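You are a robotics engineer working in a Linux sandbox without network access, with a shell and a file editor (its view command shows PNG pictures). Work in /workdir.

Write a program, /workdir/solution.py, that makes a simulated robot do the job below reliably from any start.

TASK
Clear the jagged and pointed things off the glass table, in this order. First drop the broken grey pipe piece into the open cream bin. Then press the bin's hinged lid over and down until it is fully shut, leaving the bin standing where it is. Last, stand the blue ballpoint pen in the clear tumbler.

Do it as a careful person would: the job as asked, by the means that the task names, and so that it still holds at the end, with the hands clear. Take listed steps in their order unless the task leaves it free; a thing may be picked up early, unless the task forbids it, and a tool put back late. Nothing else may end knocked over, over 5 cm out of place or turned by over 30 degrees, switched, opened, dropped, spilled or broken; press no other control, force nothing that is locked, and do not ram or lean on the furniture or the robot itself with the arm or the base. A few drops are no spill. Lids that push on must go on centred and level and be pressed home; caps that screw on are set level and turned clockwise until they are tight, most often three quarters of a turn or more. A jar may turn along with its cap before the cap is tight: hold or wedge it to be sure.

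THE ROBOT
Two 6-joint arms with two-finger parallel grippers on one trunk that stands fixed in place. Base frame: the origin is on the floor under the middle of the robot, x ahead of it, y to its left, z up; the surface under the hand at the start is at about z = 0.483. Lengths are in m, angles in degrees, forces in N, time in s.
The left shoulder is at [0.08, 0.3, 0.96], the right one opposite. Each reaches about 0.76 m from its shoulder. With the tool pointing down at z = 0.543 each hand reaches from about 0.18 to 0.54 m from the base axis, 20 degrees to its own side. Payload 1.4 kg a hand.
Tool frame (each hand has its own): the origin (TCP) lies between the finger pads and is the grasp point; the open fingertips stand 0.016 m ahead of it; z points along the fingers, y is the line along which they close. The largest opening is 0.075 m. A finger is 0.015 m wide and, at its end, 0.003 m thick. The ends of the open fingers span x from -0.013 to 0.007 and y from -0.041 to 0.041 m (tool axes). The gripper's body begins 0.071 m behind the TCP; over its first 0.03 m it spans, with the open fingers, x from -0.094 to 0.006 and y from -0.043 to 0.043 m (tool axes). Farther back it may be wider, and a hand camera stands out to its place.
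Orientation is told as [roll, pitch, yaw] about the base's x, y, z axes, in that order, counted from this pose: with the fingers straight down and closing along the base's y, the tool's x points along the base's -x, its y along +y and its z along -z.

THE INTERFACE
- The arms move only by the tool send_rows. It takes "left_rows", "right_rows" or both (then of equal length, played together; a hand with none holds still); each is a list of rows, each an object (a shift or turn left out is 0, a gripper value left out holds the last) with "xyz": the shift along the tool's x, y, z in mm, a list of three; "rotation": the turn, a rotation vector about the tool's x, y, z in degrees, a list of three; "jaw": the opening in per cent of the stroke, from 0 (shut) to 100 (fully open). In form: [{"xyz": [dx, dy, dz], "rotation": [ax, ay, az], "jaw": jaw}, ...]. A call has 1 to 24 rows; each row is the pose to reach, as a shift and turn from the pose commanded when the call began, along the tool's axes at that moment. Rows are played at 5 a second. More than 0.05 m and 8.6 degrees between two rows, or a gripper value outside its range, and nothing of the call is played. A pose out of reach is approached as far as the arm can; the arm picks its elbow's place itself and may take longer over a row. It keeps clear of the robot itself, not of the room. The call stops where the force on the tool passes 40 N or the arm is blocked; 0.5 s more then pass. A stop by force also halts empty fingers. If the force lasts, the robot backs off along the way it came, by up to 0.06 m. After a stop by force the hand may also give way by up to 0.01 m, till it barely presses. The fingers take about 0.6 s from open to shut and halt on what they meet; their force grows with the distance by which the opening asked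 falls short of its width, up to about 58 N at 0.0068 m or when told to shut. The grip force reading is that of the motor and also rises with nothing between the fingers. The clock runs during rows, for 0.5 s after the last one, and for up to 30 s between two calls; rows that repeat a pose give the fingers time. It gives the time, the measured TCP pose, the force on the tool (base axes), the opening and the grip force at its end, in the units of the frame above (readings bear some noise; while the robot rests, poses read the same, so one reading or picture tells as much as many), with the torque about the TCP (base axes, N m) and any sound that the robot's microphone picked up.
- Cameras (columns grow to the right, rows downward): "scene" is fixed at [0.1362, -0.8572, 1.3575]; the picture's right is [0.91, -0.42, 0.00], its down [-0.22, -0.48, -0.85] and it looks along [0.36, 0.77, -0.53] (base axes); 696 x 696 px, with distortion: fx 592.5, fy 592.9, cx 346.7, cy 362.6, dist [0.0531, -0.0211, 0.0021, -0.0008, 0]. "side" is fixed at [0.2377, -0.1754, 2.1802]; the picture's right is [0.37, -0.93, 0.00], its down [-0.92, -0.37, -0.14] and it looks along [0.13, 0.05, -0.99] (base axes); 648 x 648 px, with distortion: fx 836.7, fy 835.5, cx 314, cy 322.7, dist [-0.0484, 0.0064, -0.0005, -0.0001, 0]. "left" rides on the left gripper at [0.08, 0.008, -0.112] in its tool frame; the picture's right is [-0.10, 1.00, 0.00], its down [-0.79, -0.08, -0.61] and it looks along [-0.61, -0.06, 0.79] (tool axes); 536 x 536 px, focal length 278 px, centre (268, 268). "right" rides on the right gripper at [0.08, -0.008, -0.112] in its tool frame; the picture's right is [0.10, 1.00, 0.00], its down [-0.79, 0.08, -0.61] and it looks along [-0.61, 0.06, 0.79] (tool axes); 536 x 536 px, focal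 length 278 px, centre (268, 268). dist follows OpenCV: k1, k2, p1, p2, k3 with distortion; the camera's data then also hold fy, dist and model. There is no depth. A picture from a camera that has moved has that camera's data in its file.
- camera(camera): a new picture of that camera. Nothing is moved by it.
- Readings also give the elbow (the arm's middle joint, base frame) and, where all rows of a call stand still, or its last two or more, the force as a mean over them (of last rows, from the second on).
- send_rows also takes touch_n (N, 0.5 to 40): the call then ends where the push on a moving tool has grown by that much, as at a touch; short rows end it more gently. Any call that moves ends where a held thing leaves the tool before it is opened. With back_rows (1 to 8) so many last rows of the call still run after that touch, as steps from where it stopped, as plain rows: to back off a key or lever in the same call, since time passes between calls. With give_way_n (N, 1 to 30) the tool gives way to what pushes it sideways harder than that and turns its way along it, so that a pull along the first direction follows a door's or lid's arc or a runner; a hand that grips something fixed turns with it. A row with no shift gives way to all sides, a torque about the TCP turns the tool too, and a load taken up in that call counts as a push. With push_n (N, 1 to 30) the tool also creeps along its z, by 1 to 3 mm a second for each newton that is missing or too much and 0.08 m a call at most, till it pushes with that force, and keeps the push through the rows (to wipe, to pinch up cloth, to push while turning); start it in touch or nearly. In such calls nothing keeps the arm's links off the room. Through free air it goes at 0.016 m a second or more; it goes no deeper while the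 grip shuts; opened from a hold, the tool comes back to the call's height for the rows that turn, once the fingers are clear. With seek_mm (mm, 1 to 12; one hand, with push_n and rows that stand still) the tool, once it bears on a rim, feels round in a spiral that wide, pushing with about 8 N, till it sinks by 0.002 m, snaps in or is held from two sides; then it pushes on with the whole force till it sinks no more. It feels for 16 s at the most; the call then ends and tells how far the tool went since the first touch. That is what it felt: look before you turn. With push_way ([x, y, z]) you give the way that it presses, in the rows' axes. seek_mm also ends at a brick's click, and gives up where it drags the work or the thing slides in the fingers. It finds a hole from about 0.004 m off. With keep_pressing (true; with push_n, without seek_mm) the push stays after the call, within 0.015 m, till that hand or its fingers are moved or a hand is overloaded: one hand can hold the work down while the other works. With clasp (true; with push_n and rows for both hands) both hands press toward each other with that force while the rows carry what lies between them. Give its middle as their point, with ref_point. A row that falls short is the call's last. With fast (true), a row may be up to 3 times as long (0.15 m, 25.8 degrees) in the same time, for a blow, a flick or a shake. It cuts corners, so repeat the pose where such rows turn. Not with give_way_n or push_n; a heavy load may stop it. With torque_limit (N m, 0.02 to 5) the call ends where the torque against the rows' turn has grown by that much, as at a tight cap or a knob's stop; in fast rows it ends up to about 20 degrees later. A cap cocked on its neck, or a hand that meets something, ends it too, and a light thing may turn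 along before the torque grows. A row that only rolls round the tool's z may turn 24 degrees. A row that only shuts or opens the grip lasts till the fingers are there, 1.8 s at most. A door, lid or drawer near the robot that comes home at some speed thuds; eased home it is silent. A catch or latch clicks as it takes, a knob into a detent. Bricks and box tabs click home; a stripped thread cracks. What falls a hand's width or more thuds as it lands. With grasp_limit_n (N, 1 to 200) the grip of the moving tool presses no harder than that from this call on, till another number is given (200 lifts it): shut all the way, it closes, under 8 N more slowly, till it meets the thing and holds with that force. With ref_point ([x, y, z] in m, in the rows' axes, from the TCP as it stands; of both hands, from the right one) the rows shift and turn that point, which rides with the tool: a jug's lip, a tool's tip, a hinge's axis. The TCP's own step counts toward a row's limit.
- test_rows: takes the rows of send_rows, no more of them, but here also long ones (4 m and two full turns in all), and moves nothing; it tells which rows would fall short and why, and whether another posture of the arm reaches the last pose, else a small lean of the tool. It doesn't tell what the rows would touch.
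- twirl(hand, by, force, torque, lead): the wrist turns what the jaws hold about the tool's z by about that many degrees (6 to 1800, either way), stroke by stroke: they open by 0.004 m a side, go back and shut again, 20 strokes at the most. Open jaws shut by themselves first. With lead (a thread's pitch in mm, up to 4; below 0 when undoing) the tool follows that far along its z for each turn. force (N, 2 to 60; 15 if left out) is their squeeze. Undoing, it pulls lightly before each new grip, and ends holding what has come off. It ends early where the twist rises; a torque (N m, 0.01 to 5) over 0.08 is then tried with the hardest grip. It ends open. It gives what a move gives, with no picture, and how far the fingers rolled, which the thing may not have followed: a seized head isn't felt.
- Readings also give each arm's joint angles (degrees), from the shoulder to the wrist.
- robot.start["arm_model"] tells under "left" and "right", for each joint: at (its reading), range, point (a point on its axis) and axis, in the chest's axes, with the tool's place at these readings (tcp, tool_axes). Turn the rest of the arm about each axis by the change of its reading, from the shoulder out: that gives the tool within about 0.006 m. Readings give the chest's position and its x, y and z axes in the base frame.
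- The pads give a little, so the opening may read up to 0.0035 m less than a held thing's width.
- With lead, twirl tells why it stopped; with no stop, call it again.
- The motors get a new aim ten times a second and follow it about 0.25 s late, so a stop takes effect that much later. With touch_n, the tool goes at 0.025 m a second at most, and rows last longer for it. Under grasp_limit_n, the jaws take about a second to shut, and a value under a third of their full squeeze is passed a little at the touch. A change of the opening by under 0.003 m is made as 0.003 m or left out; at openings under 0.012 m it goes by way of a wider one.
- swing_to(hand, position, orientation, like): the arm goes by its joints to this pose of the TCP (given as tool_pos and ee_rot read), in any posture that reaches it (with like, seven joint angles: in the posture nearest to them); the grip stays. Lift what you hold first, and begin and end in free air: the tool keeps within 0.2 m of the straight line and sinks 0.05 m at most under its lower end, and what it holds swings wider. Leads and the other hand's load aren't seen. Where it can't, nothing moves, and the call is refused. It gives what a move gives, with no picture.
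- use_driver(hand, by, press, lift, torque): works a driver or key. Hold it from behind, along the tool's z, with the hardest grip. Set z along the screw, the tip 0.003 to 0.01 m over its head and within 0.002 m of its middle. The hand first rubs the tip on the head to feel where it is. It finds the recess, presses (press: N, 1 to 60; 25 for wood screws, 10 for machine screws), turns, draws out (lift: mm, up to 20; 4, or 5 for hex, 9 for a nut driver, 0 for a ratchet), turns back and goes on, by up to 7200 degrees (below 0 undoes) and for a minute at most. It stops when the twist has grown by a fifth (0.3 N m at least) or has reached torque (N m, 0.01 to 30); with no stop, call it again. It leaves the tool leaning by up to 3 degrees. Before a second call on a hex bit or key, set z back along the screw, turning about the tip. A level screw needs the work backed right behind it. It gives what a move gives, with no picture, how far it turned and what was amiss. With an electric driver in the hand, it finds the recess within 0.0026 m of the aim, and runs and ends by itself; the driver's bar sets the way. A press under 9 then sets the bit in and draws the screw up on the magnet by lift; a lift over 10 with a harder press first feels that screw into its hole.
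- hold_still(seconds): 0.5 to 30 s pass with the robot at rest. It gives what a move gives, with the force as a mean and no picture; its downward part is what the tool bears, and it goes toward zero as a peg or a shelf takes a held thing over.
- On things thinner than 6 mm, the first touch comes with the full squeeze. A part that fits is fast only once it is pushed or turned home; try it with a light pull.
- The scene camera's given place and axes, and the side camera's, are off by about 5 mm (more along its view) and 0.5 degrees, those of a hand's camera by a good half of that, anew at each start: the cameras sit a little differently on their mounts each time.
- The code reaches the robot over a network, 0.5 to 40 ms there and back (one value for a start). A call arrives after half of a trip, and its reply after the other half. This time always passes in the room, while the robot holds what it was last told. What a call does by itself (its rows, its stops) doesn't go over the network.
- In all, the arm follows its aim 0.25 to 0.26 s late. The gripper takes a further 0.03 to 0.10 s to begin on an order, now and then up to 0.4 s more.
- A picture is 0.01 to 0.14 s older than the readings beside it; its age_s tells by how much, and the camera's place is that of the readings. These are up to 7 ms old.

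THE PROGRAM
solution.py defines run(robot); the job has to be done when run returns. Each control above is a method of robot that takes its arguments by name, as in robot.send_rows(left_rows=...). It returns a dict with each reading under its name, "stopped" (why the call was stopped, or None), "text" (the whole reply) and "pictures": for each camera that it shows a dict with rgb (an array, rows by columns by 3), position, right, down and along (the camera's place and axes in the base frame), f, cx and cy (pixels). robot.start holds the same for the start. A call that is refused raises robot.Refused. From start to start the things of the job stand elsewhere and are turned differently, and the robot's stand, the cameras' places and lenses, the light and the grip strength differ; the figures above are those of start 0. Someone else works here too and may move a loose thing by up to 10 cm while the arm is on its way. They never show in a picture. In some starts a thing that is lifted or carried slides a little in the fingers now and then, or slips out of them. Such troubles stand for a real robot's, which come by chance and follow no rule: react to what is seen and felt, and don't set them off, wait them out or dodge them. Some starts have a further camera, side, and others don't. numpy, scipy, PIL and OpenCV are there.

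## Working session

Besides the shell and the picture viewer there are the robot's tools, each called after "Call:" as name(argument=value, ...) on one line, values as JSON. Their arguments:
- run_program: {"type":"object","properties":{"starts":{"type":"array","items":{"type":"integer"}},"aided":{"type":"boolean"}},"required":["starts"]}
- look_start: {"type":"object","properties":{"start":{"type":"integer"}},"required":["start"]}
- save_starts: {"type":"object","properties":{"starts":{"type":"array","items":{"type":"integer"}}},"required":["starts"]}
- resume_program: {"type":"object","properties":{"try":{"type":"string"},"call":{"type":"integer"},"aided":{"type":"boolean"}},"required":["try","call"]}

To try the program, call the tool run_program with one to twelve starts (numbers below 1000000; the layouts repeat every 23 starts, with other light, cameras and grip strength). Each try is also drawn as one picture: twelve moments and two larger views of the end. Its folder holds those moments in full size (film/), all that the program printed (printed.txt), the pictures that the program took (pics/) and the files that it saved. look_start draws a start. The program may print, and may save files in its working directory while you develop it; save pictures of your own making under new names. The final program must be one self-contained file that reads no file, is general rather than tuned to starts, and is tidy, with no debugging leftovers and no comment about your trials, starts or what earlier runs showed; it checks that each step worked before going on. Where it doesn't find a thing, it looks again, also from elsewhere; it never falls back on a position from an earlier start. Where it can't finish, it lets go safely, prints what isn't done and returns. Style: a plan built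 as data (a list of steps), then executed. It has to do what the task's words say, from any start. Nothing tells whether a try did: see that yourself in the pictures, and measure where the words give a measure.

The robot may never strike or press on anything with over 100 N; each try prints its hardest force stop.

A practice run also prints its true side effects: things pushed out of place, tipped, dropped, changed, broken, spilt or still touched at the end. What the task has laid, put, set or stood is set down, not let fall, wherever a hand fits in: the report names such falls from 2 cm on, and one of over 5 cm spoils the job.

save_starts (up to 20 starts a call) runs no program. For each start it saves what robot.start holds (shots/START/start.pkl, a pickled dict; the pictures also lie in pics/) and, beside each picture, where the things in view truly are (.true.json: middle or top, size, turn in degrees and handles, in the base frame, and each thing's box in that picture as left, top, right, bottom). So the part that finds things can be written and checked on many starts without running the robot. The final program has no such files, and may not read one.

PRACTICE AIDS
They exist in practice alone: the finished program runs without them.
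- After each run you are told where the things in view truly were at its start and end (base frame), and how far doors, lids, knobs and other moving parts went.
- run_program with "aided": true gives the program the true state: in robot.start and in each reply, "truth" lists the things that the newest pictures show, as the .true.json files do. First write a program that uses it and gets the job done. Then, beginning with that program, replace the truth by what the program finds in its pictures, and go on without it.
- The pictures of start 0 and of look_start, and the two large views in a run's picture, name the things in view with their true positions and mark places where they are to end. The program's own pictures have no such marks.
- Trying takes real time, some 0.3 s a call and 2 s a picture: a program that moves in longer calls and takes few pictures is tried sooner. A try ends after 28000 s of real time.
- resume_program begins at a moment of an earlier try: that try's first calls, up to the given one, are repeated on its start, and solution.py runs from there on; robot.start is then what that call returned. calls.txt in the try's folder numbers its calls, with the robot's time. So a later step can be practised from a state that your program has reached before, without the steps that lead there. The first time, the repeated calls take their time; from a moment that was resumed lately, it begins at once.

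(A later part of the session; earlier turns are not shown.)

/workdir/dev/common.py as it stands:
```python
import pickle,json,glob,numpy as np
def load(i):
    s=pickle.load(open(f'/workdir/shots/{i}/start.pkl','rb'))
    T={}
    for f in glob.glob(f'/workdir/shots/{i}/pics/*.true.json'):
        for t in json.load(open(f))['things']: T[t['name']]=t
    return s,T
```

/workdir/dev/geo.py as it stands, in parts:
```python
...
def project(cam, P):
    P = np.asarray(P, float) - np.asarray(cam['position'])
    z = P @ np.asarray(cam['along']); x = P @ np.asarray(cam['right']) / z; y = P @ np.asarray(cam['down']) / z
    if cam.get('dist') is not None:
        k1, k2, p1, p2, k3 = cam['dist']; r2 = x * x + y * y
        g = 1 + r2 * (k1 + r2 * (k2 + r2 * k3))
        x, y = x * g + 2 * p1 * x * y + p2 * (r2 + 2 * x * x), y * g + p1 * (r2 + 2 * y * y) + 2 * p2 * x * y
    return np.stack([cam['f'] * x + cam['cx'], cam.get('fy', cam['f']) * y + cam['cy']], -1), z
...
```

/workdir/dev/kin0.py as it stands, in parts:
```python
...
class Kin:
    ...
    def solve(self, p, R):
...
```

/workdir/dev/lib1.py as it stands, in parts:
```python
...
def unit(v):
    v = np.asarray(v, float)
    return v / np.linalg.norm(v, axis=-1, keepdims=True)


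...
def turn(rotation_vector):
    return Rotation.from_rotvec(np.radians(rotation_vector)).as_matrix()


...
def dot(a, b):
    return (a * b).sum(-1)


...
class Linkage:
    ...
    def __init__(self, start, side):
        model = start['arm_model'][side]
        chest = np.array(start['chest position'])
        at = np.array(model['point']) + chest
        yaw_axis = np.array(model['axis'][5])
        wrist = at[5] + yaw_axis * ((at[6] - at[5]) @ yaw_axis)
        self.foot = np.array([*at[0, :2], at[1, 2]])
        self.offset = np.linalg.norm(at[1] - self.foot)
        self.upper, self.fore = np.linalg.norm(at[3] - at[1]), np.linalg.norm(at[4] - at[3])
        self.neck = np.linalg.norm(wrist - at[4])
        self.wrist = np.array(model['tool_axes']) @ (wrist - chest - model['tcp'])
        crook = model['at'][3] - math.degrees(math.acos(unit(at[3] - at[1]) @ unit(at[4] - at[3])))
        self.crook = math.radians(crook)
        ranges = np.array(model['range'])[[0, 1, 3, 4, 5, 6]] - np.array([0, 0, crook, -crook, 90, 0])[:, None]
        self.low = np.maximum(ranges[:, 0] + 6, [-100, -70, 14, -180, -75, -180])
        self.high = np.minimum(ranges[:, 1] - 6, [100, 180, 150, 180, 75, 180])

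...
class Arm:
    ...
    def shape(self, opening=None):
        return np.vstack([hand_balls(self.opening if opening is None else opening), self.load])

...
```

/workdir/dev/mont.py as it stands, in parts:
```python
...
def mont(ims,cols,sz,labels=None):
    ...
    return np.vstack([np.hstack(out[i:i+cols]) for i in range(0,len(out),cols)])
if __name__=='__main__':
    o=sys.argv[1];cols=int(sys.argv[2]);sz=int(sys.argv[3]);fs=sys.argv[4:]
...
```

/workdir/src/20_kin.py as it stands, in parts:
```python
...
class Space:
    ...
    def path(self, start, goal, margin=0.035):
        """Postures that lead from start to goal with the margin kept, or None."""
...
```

View /workdir/dev/m3.jpg

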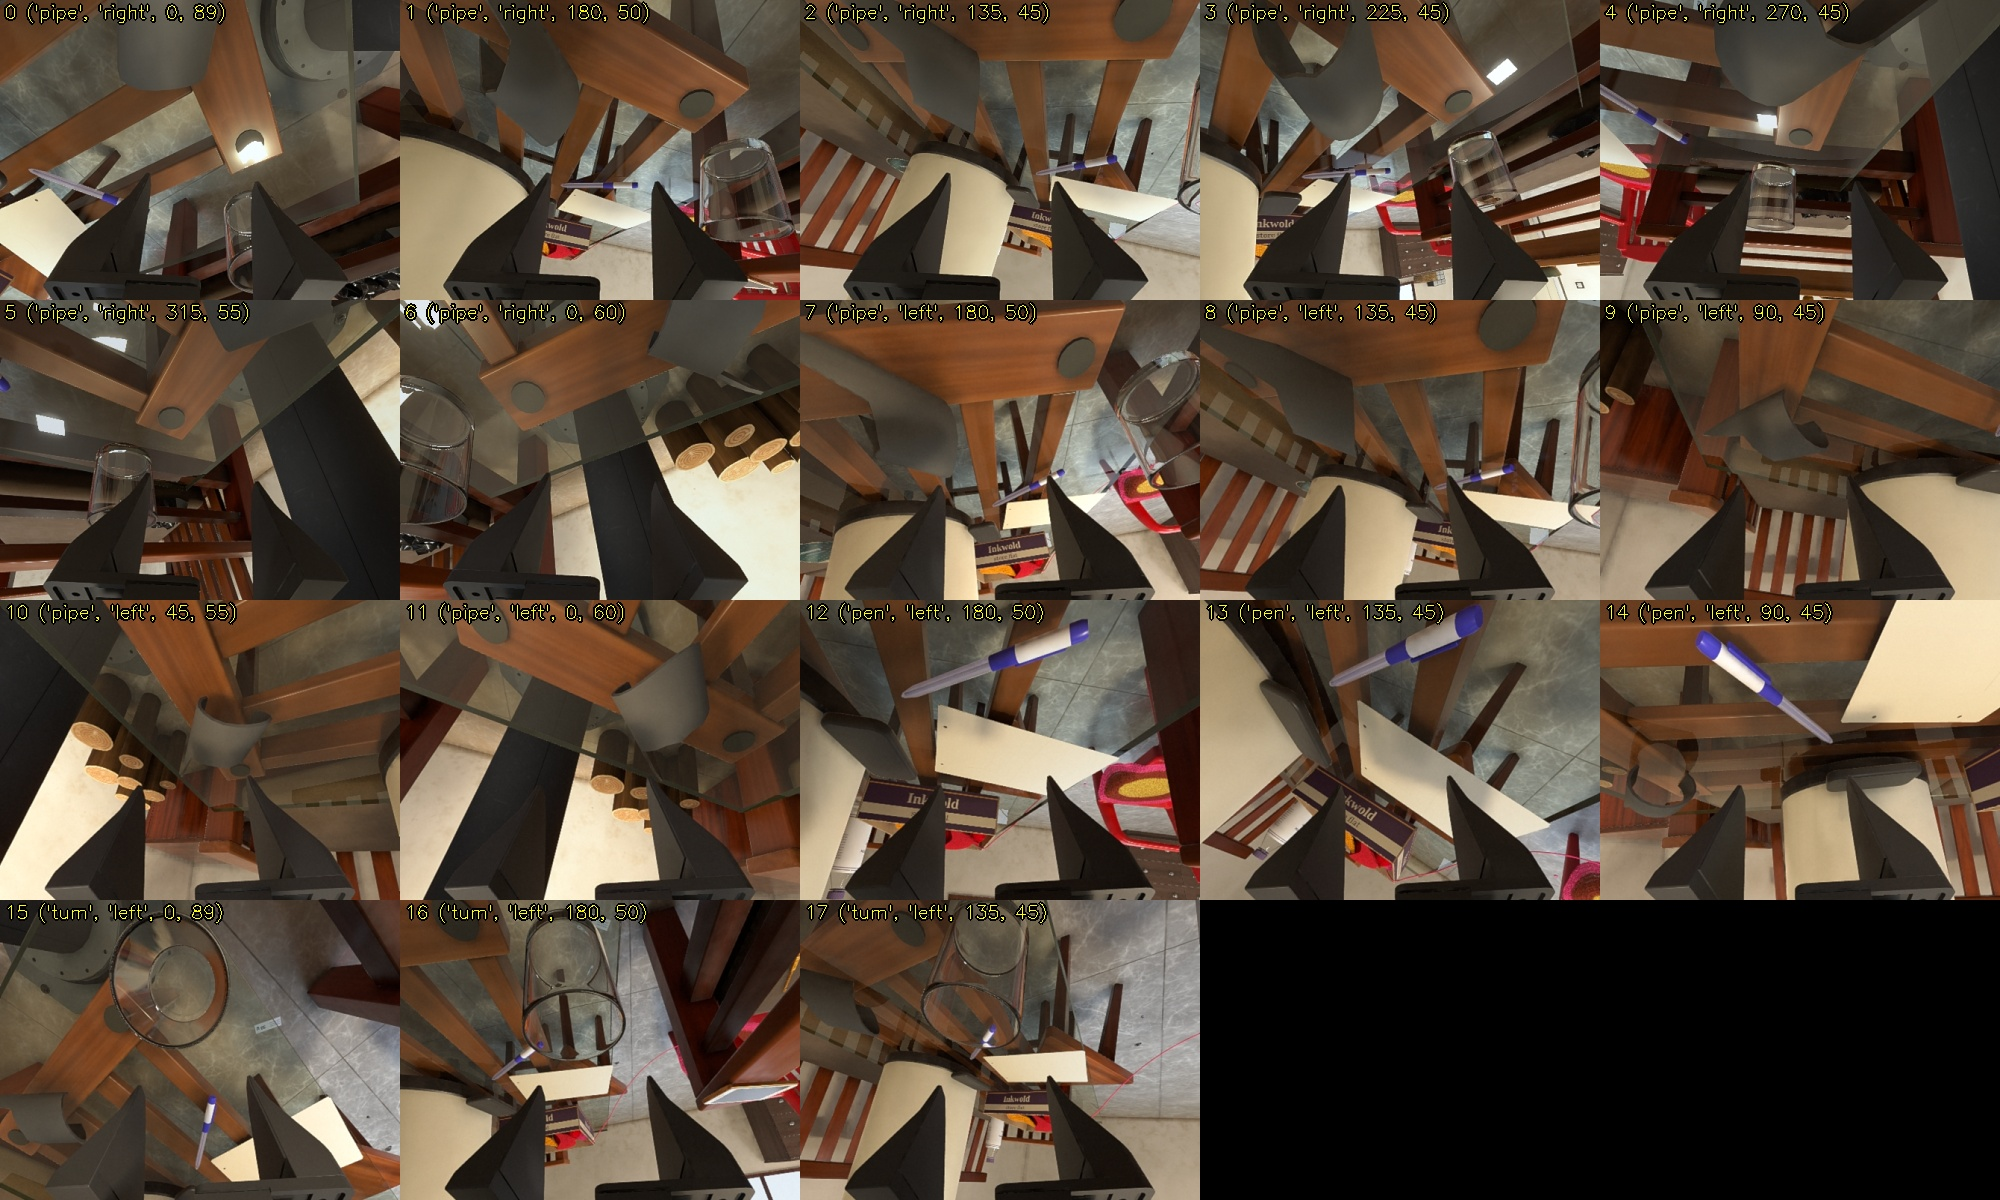

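```bash
cd /workdir; python3 - <<'E'
import sys; sys.path.insert(0,'/workdir/dev')
from common import *; from geo import *; from mont import mont
log=pickle.load(open('runs/006_start8/log.pkl','rb'))
items=[(log[k][4],log[k][5]['broken pipe piece'],k) for k in (1,3,7,9,10,11)]
for i,c in [(0,'scene'),(7,'scene'),(9,'right'),(1,'right'),(5,'scene'),(8,'right')]:
    s,T=load(i); t=[t for t in json.load(open(f'shots/{i}/pics/000_{c}.true.json'))['things'] if t['name']=='broken pipe piece'][0]
    items.append((s['pictures'][c],t,f'{i}{c}'))
pickle.dump(items,open('dev/pipe_items.pkl','wb'))
ims=[]
for cam,t,k in items:
    b=np.array(t['box']); c=(b[:2]+b[2:])/2; h=max(b[2:]-b[:2])/2+8; kk=240/h
    M=np.array([[kk,0,240-kk*c[0]],[0,kk,240-kk*c[1]]])
    im=cv2.warpAffine(cam['rgb'][...,::-1],M,(480,480),flags=cv2.INTER_CUBIC).astype(float)
    hi=np.percentile(im,97); im=(255*np.clip(im/hi,0,1)**0.8).astype(np.uint8)
    ims.append(im)
cv2.imwrite('dev/m3.jpg',mont(ims,4,440,[i[2] for i in items]))
E
```

```text
Traceback (most recent call last):
  File "<stdin>", line 11, in <module>
KeyError: 'box'
```

View /workdir/dev/m3.jpg

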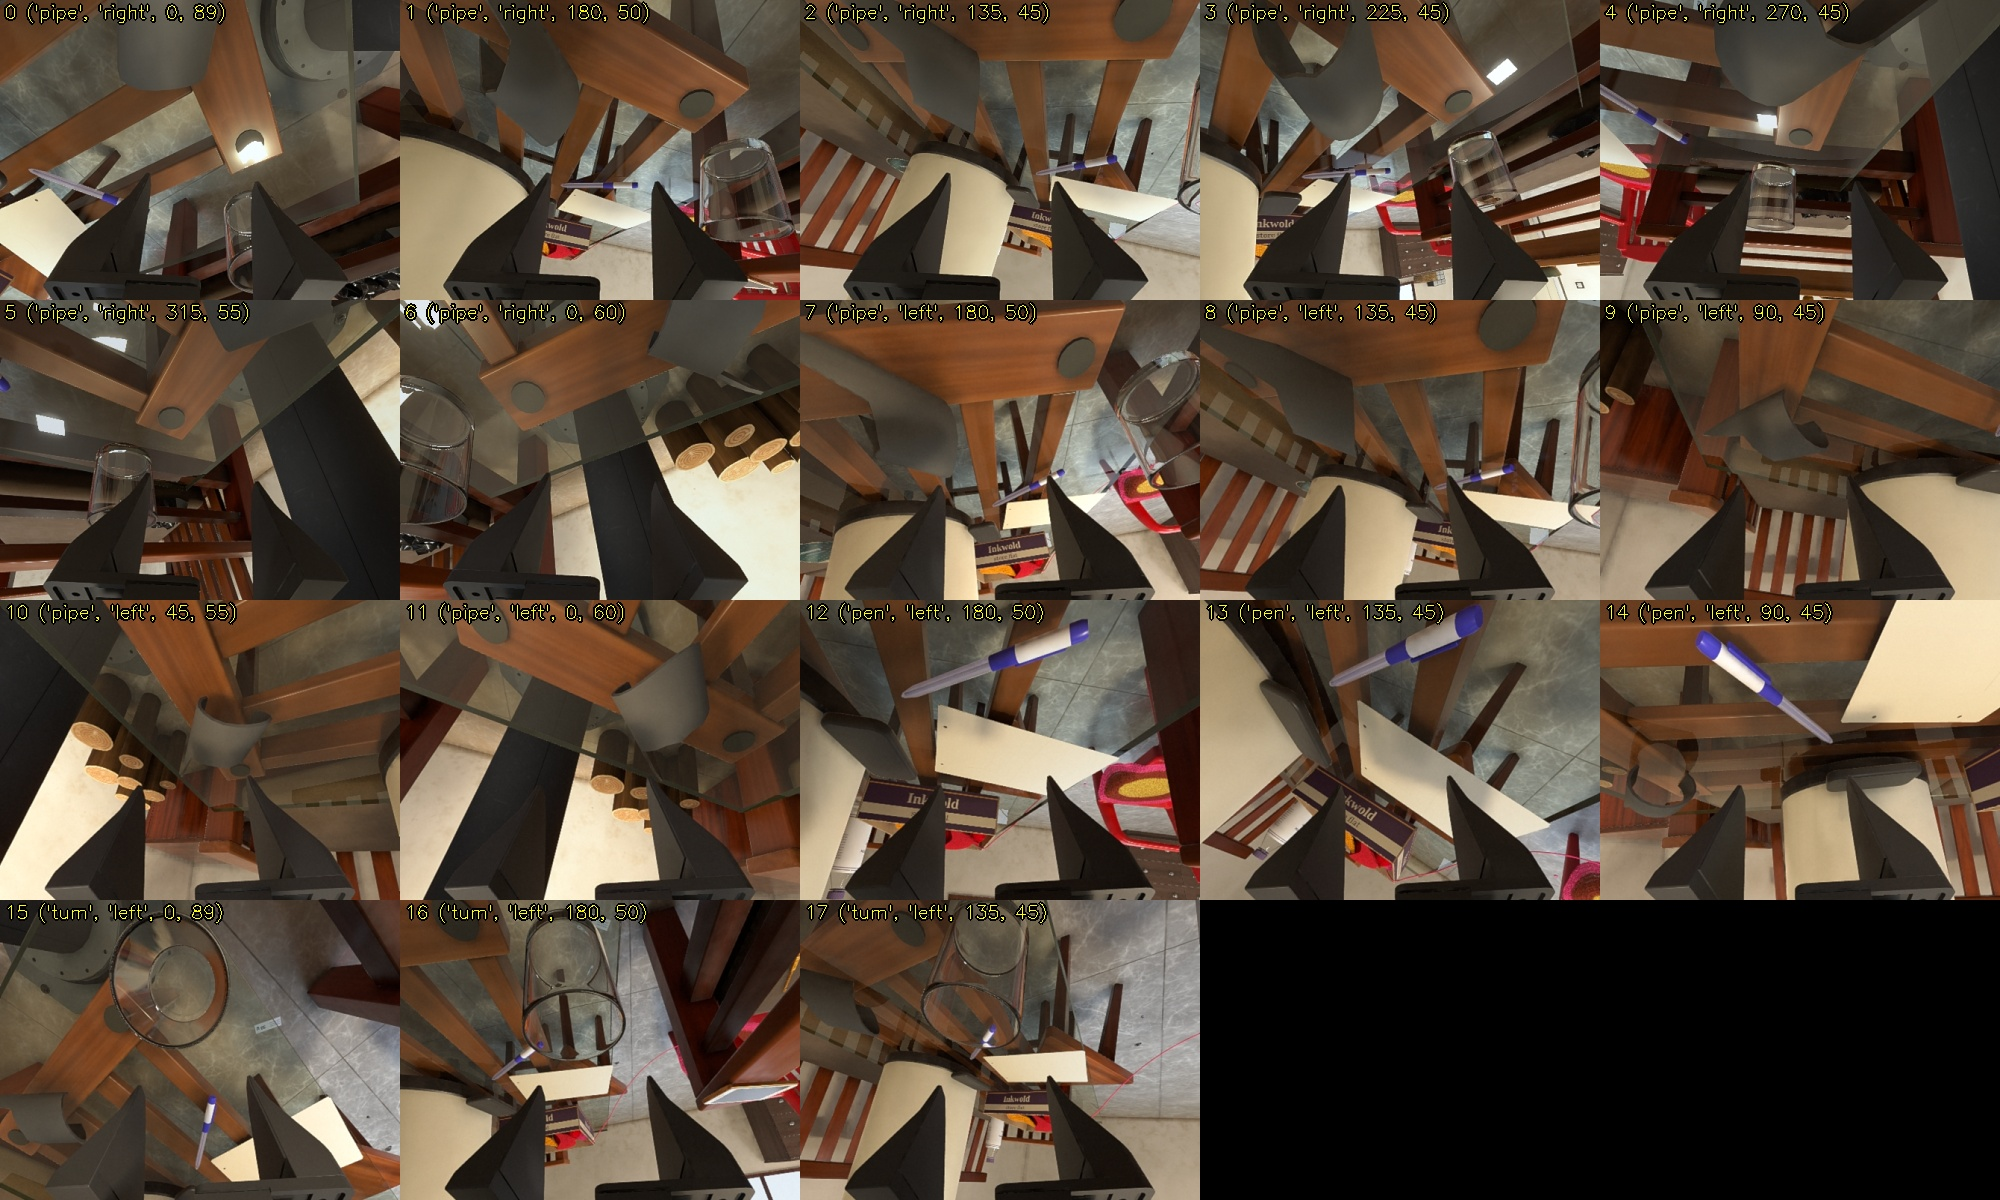

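```bash
cd /workdir; rm -f dev/m?.jpg; python3 - <<'E'
import sys; sys.path.insert(0,'/workdir/dev')
from common import *; from geo import *; from mont import mont
items=pickle.load(open('dev/pipe_items.pkl','rb'))
boxes={1:(100,0,260,200),3:(50,0,270,200),7:(0,20,230,240),9:(120,90,320,220),10:(230,110,380,250),11:(270,50,440,230)}
ims=[]
for cam,t,k in items:
    b=np.array(t.get('box',boxes.get(k))); c=(b[:2]+b[2:])/2; h=max(b[2:]-b[:2])/2+8; kk=200/h
    M=np.array([[kk,0,200-kk*c[0]],[0,kk,200-kk*c[1]]])
    im=cv2.warpAffine(cam['rgb'][...,::-1],M,(400,400),flags=cv2.INTER_CUBIC).astype(float)
    hi=np.percentile(im,93); im=(255*np.clip(im/hi,0,1)**0.8).astype(np.uint8)
    ims.append(im)
cv2.imwrite('dev/m3.jpg',mont(ims,4,400,[i[2] for i in items]))
E
```

```text
(no output)
```

View /workdir/dev/m3.jpg

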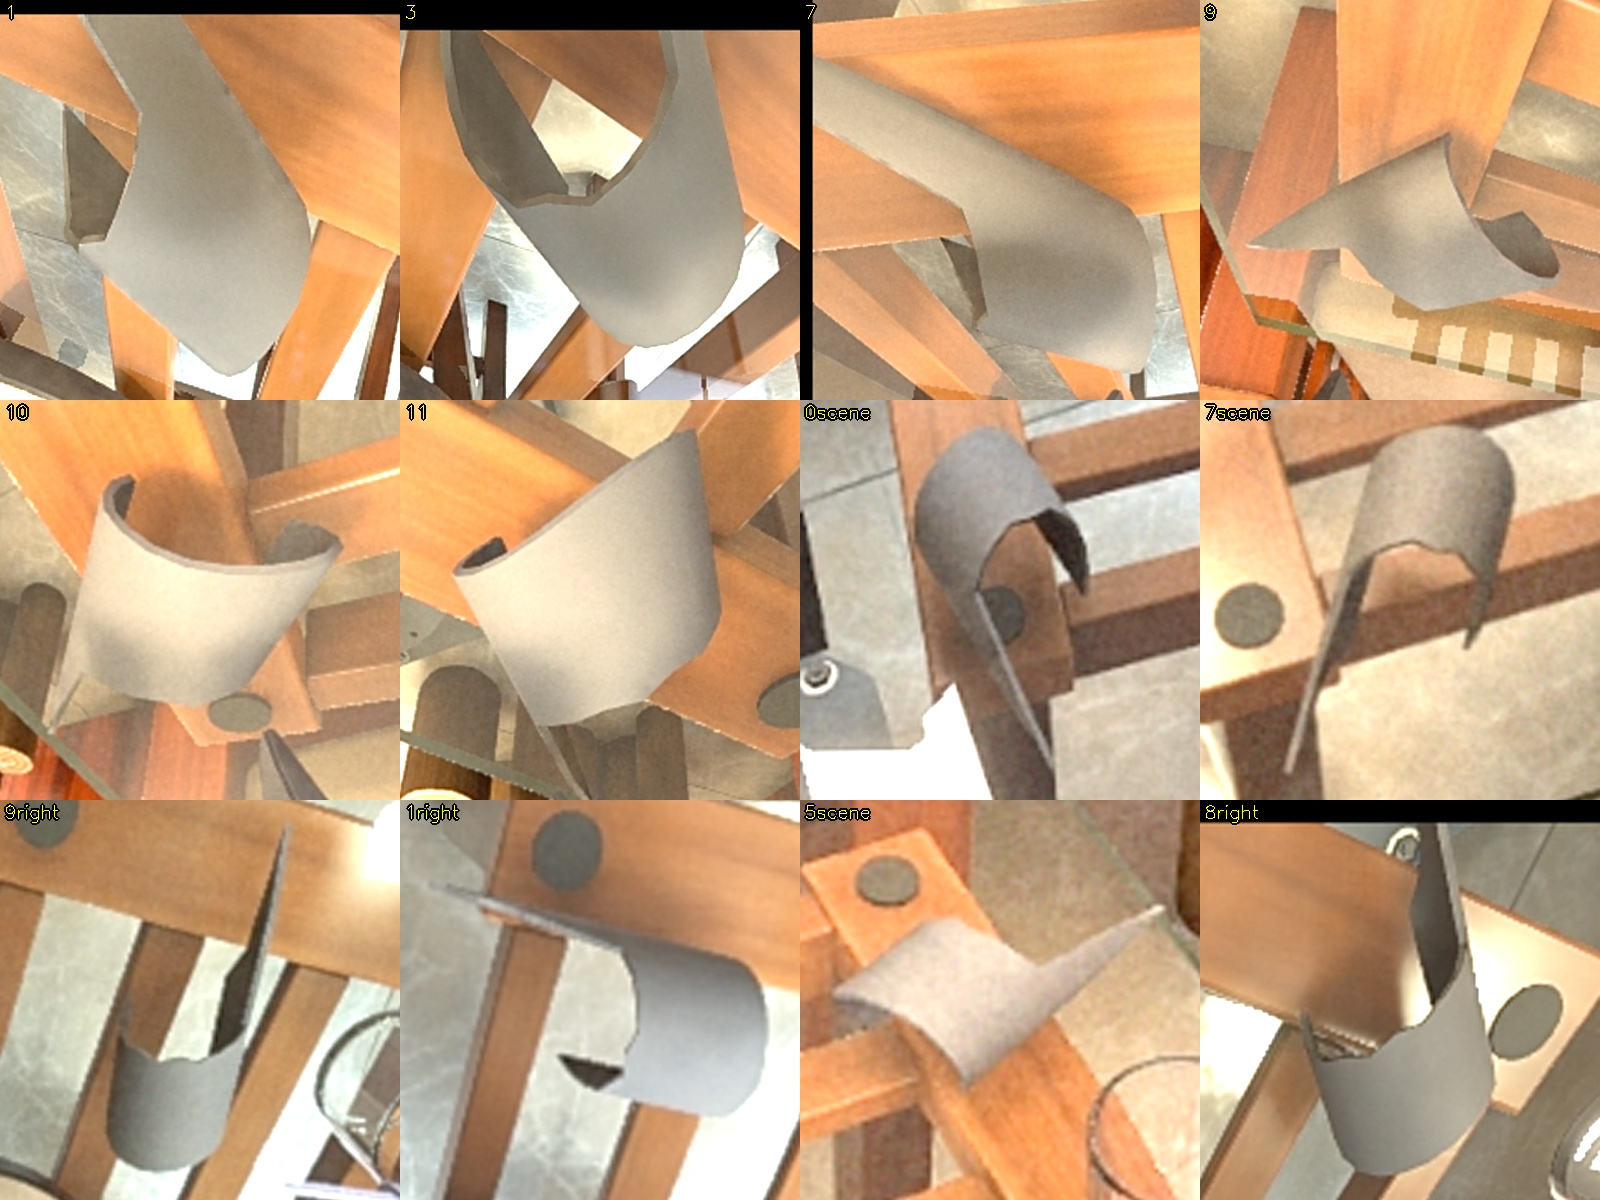

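```bash
cd /workdir; rm -f dev/m?.jpg; cat > dev/shape.py <<'E'
import sys; sys.path.insert(0,'/workdir/dev')
from common import *; from geo import *; from mont import mont
from lib1 import turn, unit, dot
from scipy import ndimage, optimize
np.set_printoptions(precision=4,suppress=True,linewidth=200)
# shape: R, h, y0, then knots (phi deg, y)
S0=dict(R=0.034,h=0.021,y0=-0.08,knots=[(-38,0.0),(8,0.08),(38,-0.018),(65,-0.027),(95,-0.022),(112,-0.03),(165,-0.02),(218,0.0)])
def pack(S): return np.r_[S['R'],S['h'],S['y0'],np.array([(np.radians(a)*0.034,b) for a,b in S['knots']]).ravel()]
def knots(v): k=v[3:].reshape(-1,2); return k[:,0]/0.034,k[:,1]
NK=None
def edges(v,eye,counts):
    R,h,y0=v[:3]; ph,yy=knots(v)
    loop=np.array([(ph[0],y0)]+list(zip(ph,yy))+[(ph[-1],y0),(ph[0],y0)])
    A=[];B=[]
    for a,b,n in zip(loop,loop[1:],counts):
        t=(np.arange(n)[:,None]+.5)/n; A.append(a+(b-a)*t); B.append(a+(b-a)*(t+1e-3))
    e=eye-[0,0,h]; c=np.arctan2(e[2],e[0]); w=np.arccos(min(1,R/np.hypot(e[0],e[2])))
    for s in (-1,1):
        p=(c+s*w+np.pi/2)%(2*np.pi)-np.pi/2; L=np.interp(p,ph,yy); t=(np.arange(12)+.5)/12
        a=np.stack([p+0*t,y0+(L-y0)*t],1); A.append(a); B.append(a+[0,1e-4])
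    A=np.vstack(A);B=np.vstack(B)
    f=lambda A,r:np.stack([r*np.cos(A[:,0]),A[:,1],h+r*np.sin(A[:,0])],1)
    ok=(A[:,0]>=ph[0]-1e-6)&(A[:,0]<=ph[-1]+1e-6)
    P=f(A,R); n=np.stack([np.cos(A[:,0]),0*A[:,0],np.sin(A[:,0])],1); d=eye-P
    t=-2*R*dot(n,d)/(d[:,0]**2+d[:,2]**2); H=P+t[:,None]*d
    hp=(np.arctan2(H[:,2]-h,H[:,0])+np.pi/2)%(2*np.pi)-np.pi/2
    hid=(t*np.linalg.norm(d,axis=1)>0.002)&(hp>ph[0])&(hp<ph[-1])&(H[:,1]>y0-0.001)&(H[:,1]<np.interp(hp,ph,yy)+0.001)
    # the outline is on the inner radius where the cut face is seen
    T=f(B,R)-P; out=unit(np.cross(T,n)); out[-24:]=0
    face=dot(out,d)*np.sign(dot(n,d))
    r=np.where((dot(out,d)*dot(n,d)*SG>0),R-0.003,R)
    return f(A,r),f(B,r),ok&~hid
SG=1
def feat(cam):
    im=cv2.GaussianBlur(cam['rgb'].astype(np.float32),(0,0),0.7); l=np.log(im+15)
    return np.stack([l.mean(2),1.5*(l[...,0]-l[...,2])],-1)
def local_cam(cam,t,x):
    Rw=turn([0,0,t['yaw']]); o=np.array([*t['centre'][:2],0.483]); c=dict(cam); E=turn(x[:3])
    c['position']=Rw.T@(cam['position']+x[3:]-o)
    for k in ('right','down','along'): c[k]=Rw.T@E@cam[k]
    return c
def counts_of(v):
    ph,yy=knots(v); loop=np.array([(ph[0],v[2])]+list(zip(ph,yy))+[(ph[-1],v[2]),(ph[0],v[2])])*[0.034,1]
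    return np.maximum(2,(np.linalg.norm(np.diff(loop,axis=0),axis=1)/0.004).astype(int))
def proj(v,cam,t,x,cn):
    c=local_cam(cam,t,x); A,B,ok=edges(v,c['position'],cn); u,_=project(c,A); w,_=project(c,B); d=unit(w-u)
    return u,np.stack([-d[:,1],d[:,0]],1),ok
def profile(F,u,n,K):
    s=np.arange(-K-1,K+1.01,0.5); P=(u[:,None]+s[None,:,None]*n[:,None]).astype(np.float32)
    V=cv2.remap(F,P[...,0]-.5,P[...,1]-.5,cv2.INTER_LINEAR,borderMode=cv2.BORDER_REPLICATE)
    g=np.linalg.norm(V[:,4:]-V[:,:-4],axis=-1)/2; return s[2:-2],g
def draw(v,cam,t,x,cn,sz=400):
    u,n,ok=proj(v,cam,t,x,cn); lo,hi=u.min(0),u.max(0); lo=np.maximum(lo,0); c=(lo+hi)/2; h=max(hi-lo)/2+8; kk=sz/2/h
    M=np.array([[kk,0,sz/2-kk*(c[0]-.5)],[0,kk,sz/2-kk*(c[1]-.5)]])
    im=cv2.warpAffine(cam['rgb'][...,::-1],M,(sz,sz),flags=cv2.INTER_CUBIC).astype(float)
    im=(255*np.clip(im/np.percentile(im,93),0,1)**0.8).astype(np.uint8).copy()
    for p in u[ok]: cv2.circle(im,tuple(int(round(a)) for a in M@np.r_[p-.5,1]),1,(255,0,0),-1)
    return im
def init(v,cam,t,cn,F):
    best=None
    u,n,ok=proj(v,cam,t,np.zeros(6),cn)
    gx=cv2.Sobel(F,cv2.CV_32F,1,0)/8; gy=cv2.Sobel(F,cv2.CV_32F,0,1)/8
    c2=(gx*gx-gy*gy).sum(2); s2=2*(gx*gy).sum(2); m=np.hypot(c2,s2); k=1/(m+0.02**2)
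    c2=cv2.GaussianBlur(c2*k,(0,0),1.5); s2=cv2.GaussianBlur(s2*k,(0,0),1.5)
    rng=45 if cam['f']<300 else 14
    Rc=np.stack([cam['right'],cam['down'],cam['along']],1)
    for roll in ([-6,-3,0,3,6] if cam['f']<300 else [0]):
      for a in np.arange(-rng,rng+1,3 if cam['f']<300 else 1.5):
        for b in np.arange(-rng,rng+1,3 if cam['f']<300 else 1.5):
            w=np.degrees([a/cam['f'],b/cam['f'],0])+[0,0,roll]
            xc=np.c_[(u-[cam['cx'],cam['cy']])/cam['f'],np.ones(len(u))]@turn(w); uu=xc[:,:2]/xc[:,2:]*cam['f']+[cam['cx'],cam['cy']]
            i=uu.astype(int); good=ok&(i.min(1)>1)&(i.max(1)<F.shape[0]-1); i=i[good]; nn=n[good]
            sc=(c2[i[:,1],i[:,0]]*(nn[:,0]**2-nn[:,1]**2)+s2[i[:,1],i[:,0]]*2*nn[:,0]*nn[:,1]).sum()
            if best is None or sc>best[0]: best=(sc,Rc@w)
    return np.r_[best[1],0,0,0]
if __name__=='__main__':
    items=pickle.load(open('dev/pipe_items.pkl','rb'))
    for i,c in [(3,'scene'),(5,'side'),(9,'scene'),(9,'side'),(6,'scene'),(6,'side'),(7,'right'),(10,'right'),(11,'right'),(2,'right'),(4,'scene'),(1,'scene'),(12,'right'),(0,'side'),(14,'right'),(15,'right'),(16,'right'),(20,'right'),(22,'right'),(22,'scene'),(19,'scene'),(12,'scene')]:
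        s,T=load(i); items.append((s['pictures'][c],T['broken pipe piece'],f'{i}{c}'))
    v=pack(S0); cn=counts_of(v); Fs=[feat(c) for c,_,_ in items]
    X=[init(v,c,t,cn,F) for (c,t,_),F in zip(items,Fs)]
    pickle.dump((items,X),open('dev/pipe_init.pkl','wb'))
    cv2.imwrite('dev/m3.jpg',mont([draw(v,c,t,x,cn,330) for (c,t,_),x in zip(items[:18],X)],6,330,[i[2] for i in items]))
E
time python3 dev/shape.py
```

```text
real	0m7.044s
user	0m6.748s
sys	0m0.411s
```

View /workdir/dev/m3.jpg

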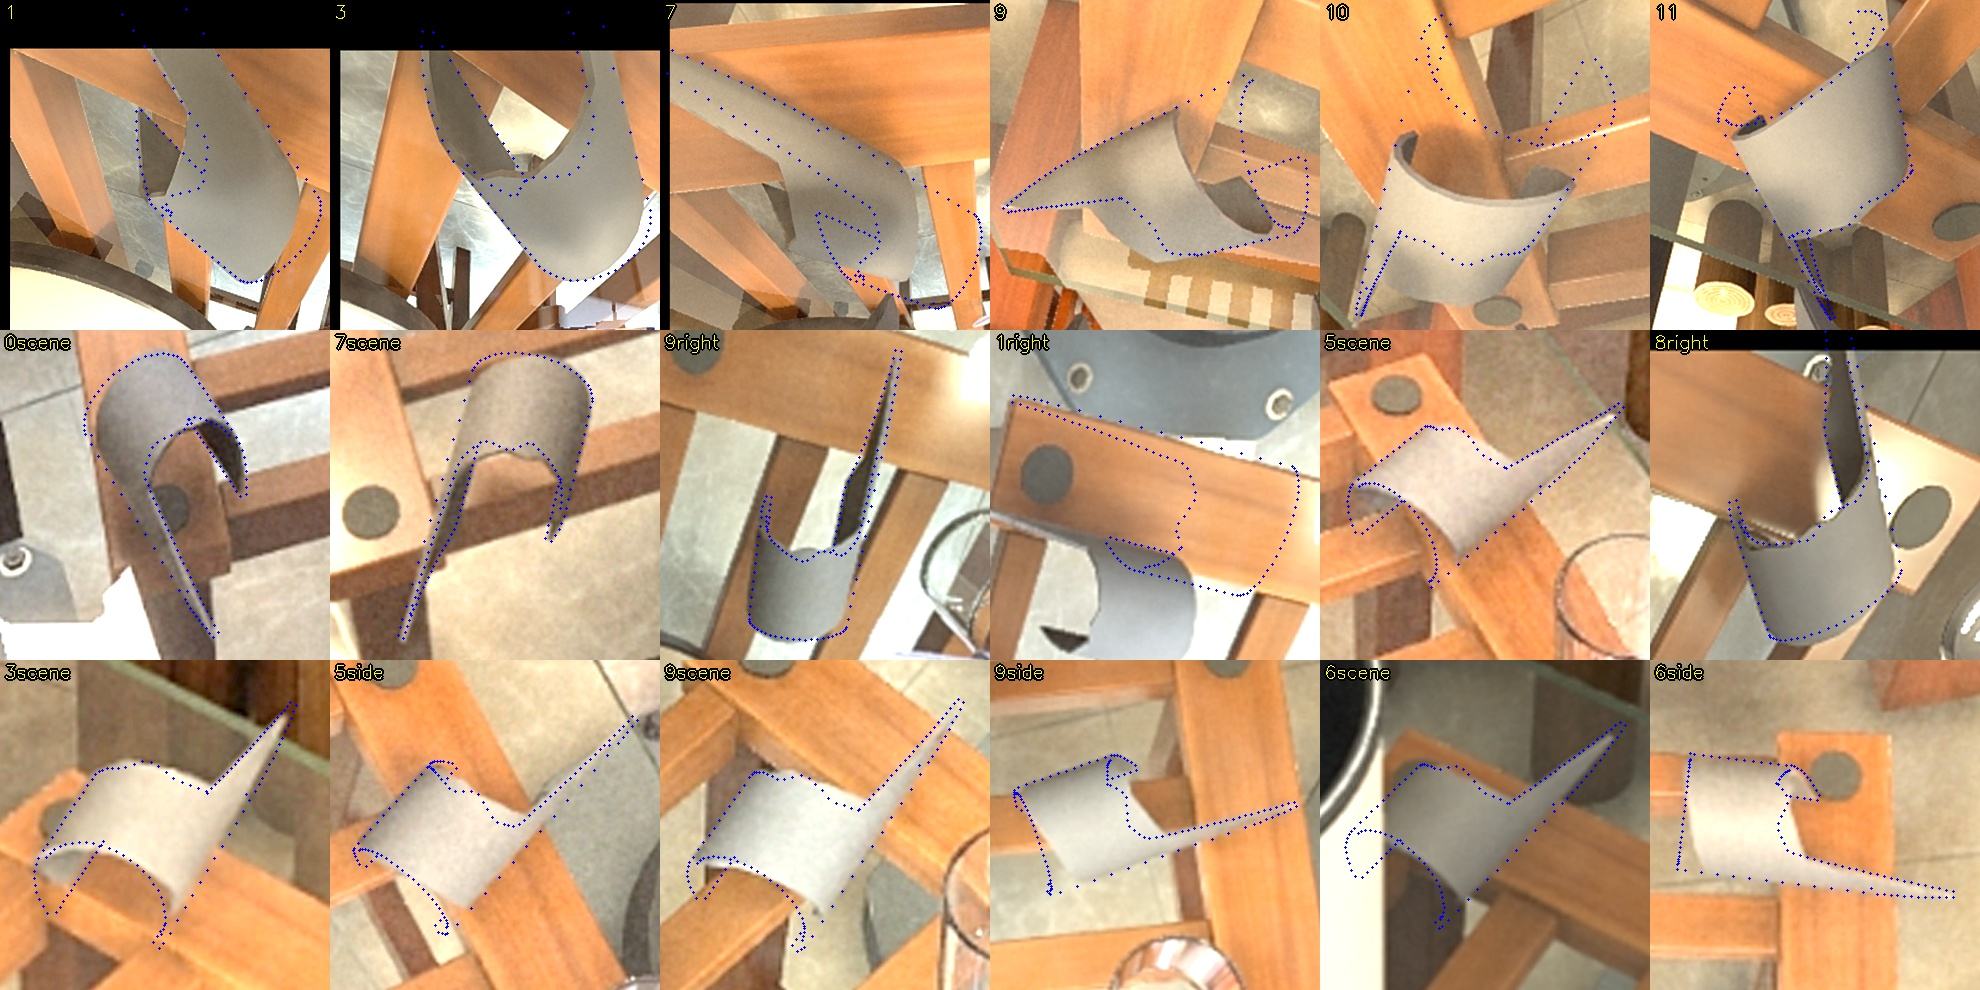

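```bash
cd /workdir; rm -f dev/m?.jpg; cat > dev/shape2.py <<'E'
import sys; sys.path.insert(0,'/workdir/dev')
from shape import *
import shape
# v: R, h, x0, pitch(rad*0.05), yaw(rad*0.05), near knots(2*NN), far knots
near0=[(-32,-0.058),(20,-0.07),(90,-0.08),(160,-0.07),(208,-0.058)]
far0=[(-36,-0.002),(8,0.08),(38,-0.014),(65,-0.022),(95,-0.022),(112,-0.03),(165,-0.02),(212,0.0)]
NN=len(near0)
def mk(near,far): return np.r_[0.033,0.021,0,0,0,np.array([(np.radians(a)*0.034,b) for a,b in near+far]).ravel()]
def split(v):
    k=v[5:].reshape(-1,2)/[0.034,1]; return k[:NN],k[NN:]
def loop_of(v):
    a,b=split(v); return np.vstack([a[:1],b,a[::-1]])
def counts_of(v): return np.maximum(2,(np.linalg.norm(np.diff(loop_of(v)*[0.034,1],axis=0),axis=1)/0.003).astype(int))
def inside(loop,ph,y):
    m=np.zeros(len(ph),bool)
    for a,b in zip(loop,loop[1:]):
        m^=((a[0]>ph)!=(b[0]>ph))&(y<a[1]+(ph-a[0])*(b[1]-a[1])/(b[0]-a[0]+1e-12))
    return m
def edges(v,eye,counts):
    R=v[0]; Q=turn(np.degrees([v[3]/0.05,0,v[4]/0.05])); o=np.array([v[2],-0.04,v[1]]); eye=Q.T@(eye-o)+[0,-0.04,0]
    loop=loop_of(v); A=[];B=[]
    for a,b,n in zip(loop,loop[1:],counts):
        t=(np.arange(n)[:,None]+.5)/n; A.append(a+(b-a)*t); B.append(a+(b-a)*(t+1e-3))
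    c=np.arctan2(eye[2],eye[0]); w=np.arccos(min(1,R/np.hypot(eye[0],eye[2])))
    for s in (-1,1):
        p=(c+s*w+np.pi/2)%(2*np.pi)-np.pi/2; y=np.linspace(-0.09,0.08,50)
        a=np.stack([p+0*y,y],1); A.append(a); B.append(a+[0,1e-4])
    A=np.vstack(A);B=np.vstack(B)
    f=lambda A,r:np.stack([r*np.cos(A[:,0]),A[:,1],r*np.sin(A[:,0])],1)
    ok=np.ones(len(A),bool); ok[-100:]=inside(loop,*A[-100:].T)
    P=f(A,R); n=np.stack([np.cos(A[:,0]),0*A[:,0],np.sin(A[:,0])],1); d=eye-P
    t=-2*R*dot(n,d)/(d[:,0]**2+d[:,2]**2); H=P+t[:,None]*d
    hp=(np.arctan2(H[:,2],H[:,0])+np.pi/2)%(2*np.pi)-np.pi/2
    hid=(t*np.linalg.norm(d,axis=1)>0.002)&inside(loop,hp,H[:,1])
    T=f(B,R)-P; out=unit(np.cross(n,T)); out[-100:]=0
    r=np.where(dot(out,d)*dot(n,d)>0,R-0.003,R)
    g=lambda P:(P-[0,-0.04,0])@Q.T+o
    edges.out=out;edges.P=P
    return g(f(A,r)),g(f(B,r)),ok&~hid
shape.edges=edges
items,X=pickle.load(open('dev/pipe_init.pkl','rb'))
v=mk(near0,far0); cn=counts_of(v); Fs=[feat(c) for c,_,_ in items]
edges(v,np.array([0,0,1.]),cn); print('out at bottom edge (want -z):',edges.out[2])
X=[init(v,c,t,cn,F) for (c,t,_),F in zip(items,Fs)]
keep=[i for i,it in enumerate(items) if it[2]!='1right']; items=[items[i] for i in keep]; X=[X[i] for i in keep]; Fs=[Fs[i] for i in keep]
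v0=v.copy(); nv=len(v)
for it,sig in enumerate([4,4,4,3,3,3,3,2,2,2,2,1.5,1.5,1.5,1.2,1.2,1,1,1]):
    N=nv+6*len(items); H=np.zeros((N,N)); g=np.zeros(N); sc=[]
    for k,((c,t,_),F) in enumerate(zip(items,Fs)):
        u,n,ok=proj(v,c,t,X[k],cn); ok=ok&(u.min(1)>4)&(u.max(1)<F.shape[0]-4)
        sg=sig*(2 if isinstance(items[k][2],int) else 1)
        s,p=profile(F,u,n,int(3*sg)+1); pk=np.zeros_like(p); pk[:,1:-1]=(p[:,1:-1]>=p[:,2:])&(p[:,1:-1]>=p[:,:-2])
        w=pk*(p**2/(p**2+0.03**2))**2*np.exp(-s**2/2/sg**2); d=(w*s).sum(1)/(w.sum(1)+1e-9); wt=ok*w.sum(1)/(w.sum(1)+0.2)
        J=np.zeros((len(u),N))
        for j in range(nv): e=v.copy();e[j]+=1e-5; J[:,j]=np.clip(dot(proj(e,c,t,X[k],cn)[0]-u,n)/1e-5,-5000,5000)
        for j in range(6): e=X[k].copy();h=1e-3 if j<3 else 1e-5;e[j]+=h; J[:,nv+6*k+j]=np.clip(dot(proj(v,c,t,e,cn)[0]-u,n)/h,-5000,5000)
        H+=J.T@(J*wt[:,None]); g+=J.T@(wt*d); sc.append(wt.sum()/ok.sum())
        pr=np.array([4]*3+[0.008]*3 if c['f']<300 else [0.4]*3+[0.004]*3)**-2.*4; i=slice(nv+6*k,nv+6*k+6); H[i,i]+=np.diag(pr); g[i]-=pr*X[k]
    pr=np.full(nv,0.004**-2.); H[:nv,:nv]+=np.diag(pr); g[:nv]-=pr*(v-v0)*0.3
    if it<2: H[:nv,:nv]+=np.eye(nv)*1e8
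    # the bounding box is known
    for j,val in ((5+2*NN+3,0.08),): H[j,j]+=1e8; g[j]+=1e8*(val-v[j])
    dx=np.linalg.solve(H,g); v=v+dx[:nv]; X=[x+dx[nv+6*k:nv+6*k+6] for k,x in enumerate(X)]
print(np.round(sc,2)); print(v[:3],np.degrees(v[3:5]/0.05)); a,b=split(v); print(np.round(a*[57.296,1000],1).tolist(),np.round(b*[57.296,1000],1).tolist())
A,_,ok=edges(v,np.array([0,0,1.]),cn); print(A[:-100].min(0),A[:-100].max(0))
for it,x in zip(items[:6],X): print(it[2],x)
cv2.imwrite('dev/m3.jpg',mont([draw(v,c,t,x,cn,330) for (c,t,_),x in zip(items[:18],X)],6,330,[i[2] for i in items]))
E
time python3 dev/shape2.py
```

```text
out at bottom edge (want -z): [0.5377 0.0411 0.8422]
[0.82 0.79 0.51 0.79 0.83 0.81 0.79 0.74 0.77 0.78 0.77 0.76 0.75 0.75 0.76 0.58 0.78 0.46 0.77 0.74 0.77 0.76 0.74 0.49 0.77 0.69 0.77 0.73 0.77 0.76 0.74 0.79 0.79]
[0.034  0.0141 0.0031] [0.0648 0.3834]
[[-40.3, -52.4], [34.8, -67.8], [105.8, -79.4], [147.2, -77.3], [220.6, -54.1]] [[-36.8, 7.4], [10.0, 80.0], [39.4, -2.5], [86.1, -14.5], [108.5, -13.1], [122.0, -15.4], [177.4, -7.9], [221.3, 4.8]]
[-0.031  -0.0794 -0.0083] [0.0371 0.0789 0.0481]
1 [ 0.3387  1.0914  2.4833 -0.002  -0.0016 -0.0004]
3 [-1.246  -3.6942  2.3875 -0.0023  0.0014 -0.0107]
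7 [ 7.6397 14.9186 -1.7442  0.0102 -0.0192  0.0173]
9 [ 5.42    0.3839 -1.1538  0.0098  0.0033 -0.0067]
10 [ 3.0446 -3.362  -1.4986  0.0035  0.0026 -0.0084]
11 [ 1.2251 -1.2038 -2.9117  0.0075 -0.0004 -0.014 ]
real	0m22.182s
user	0m36.904s
sys	0m0.196s
```

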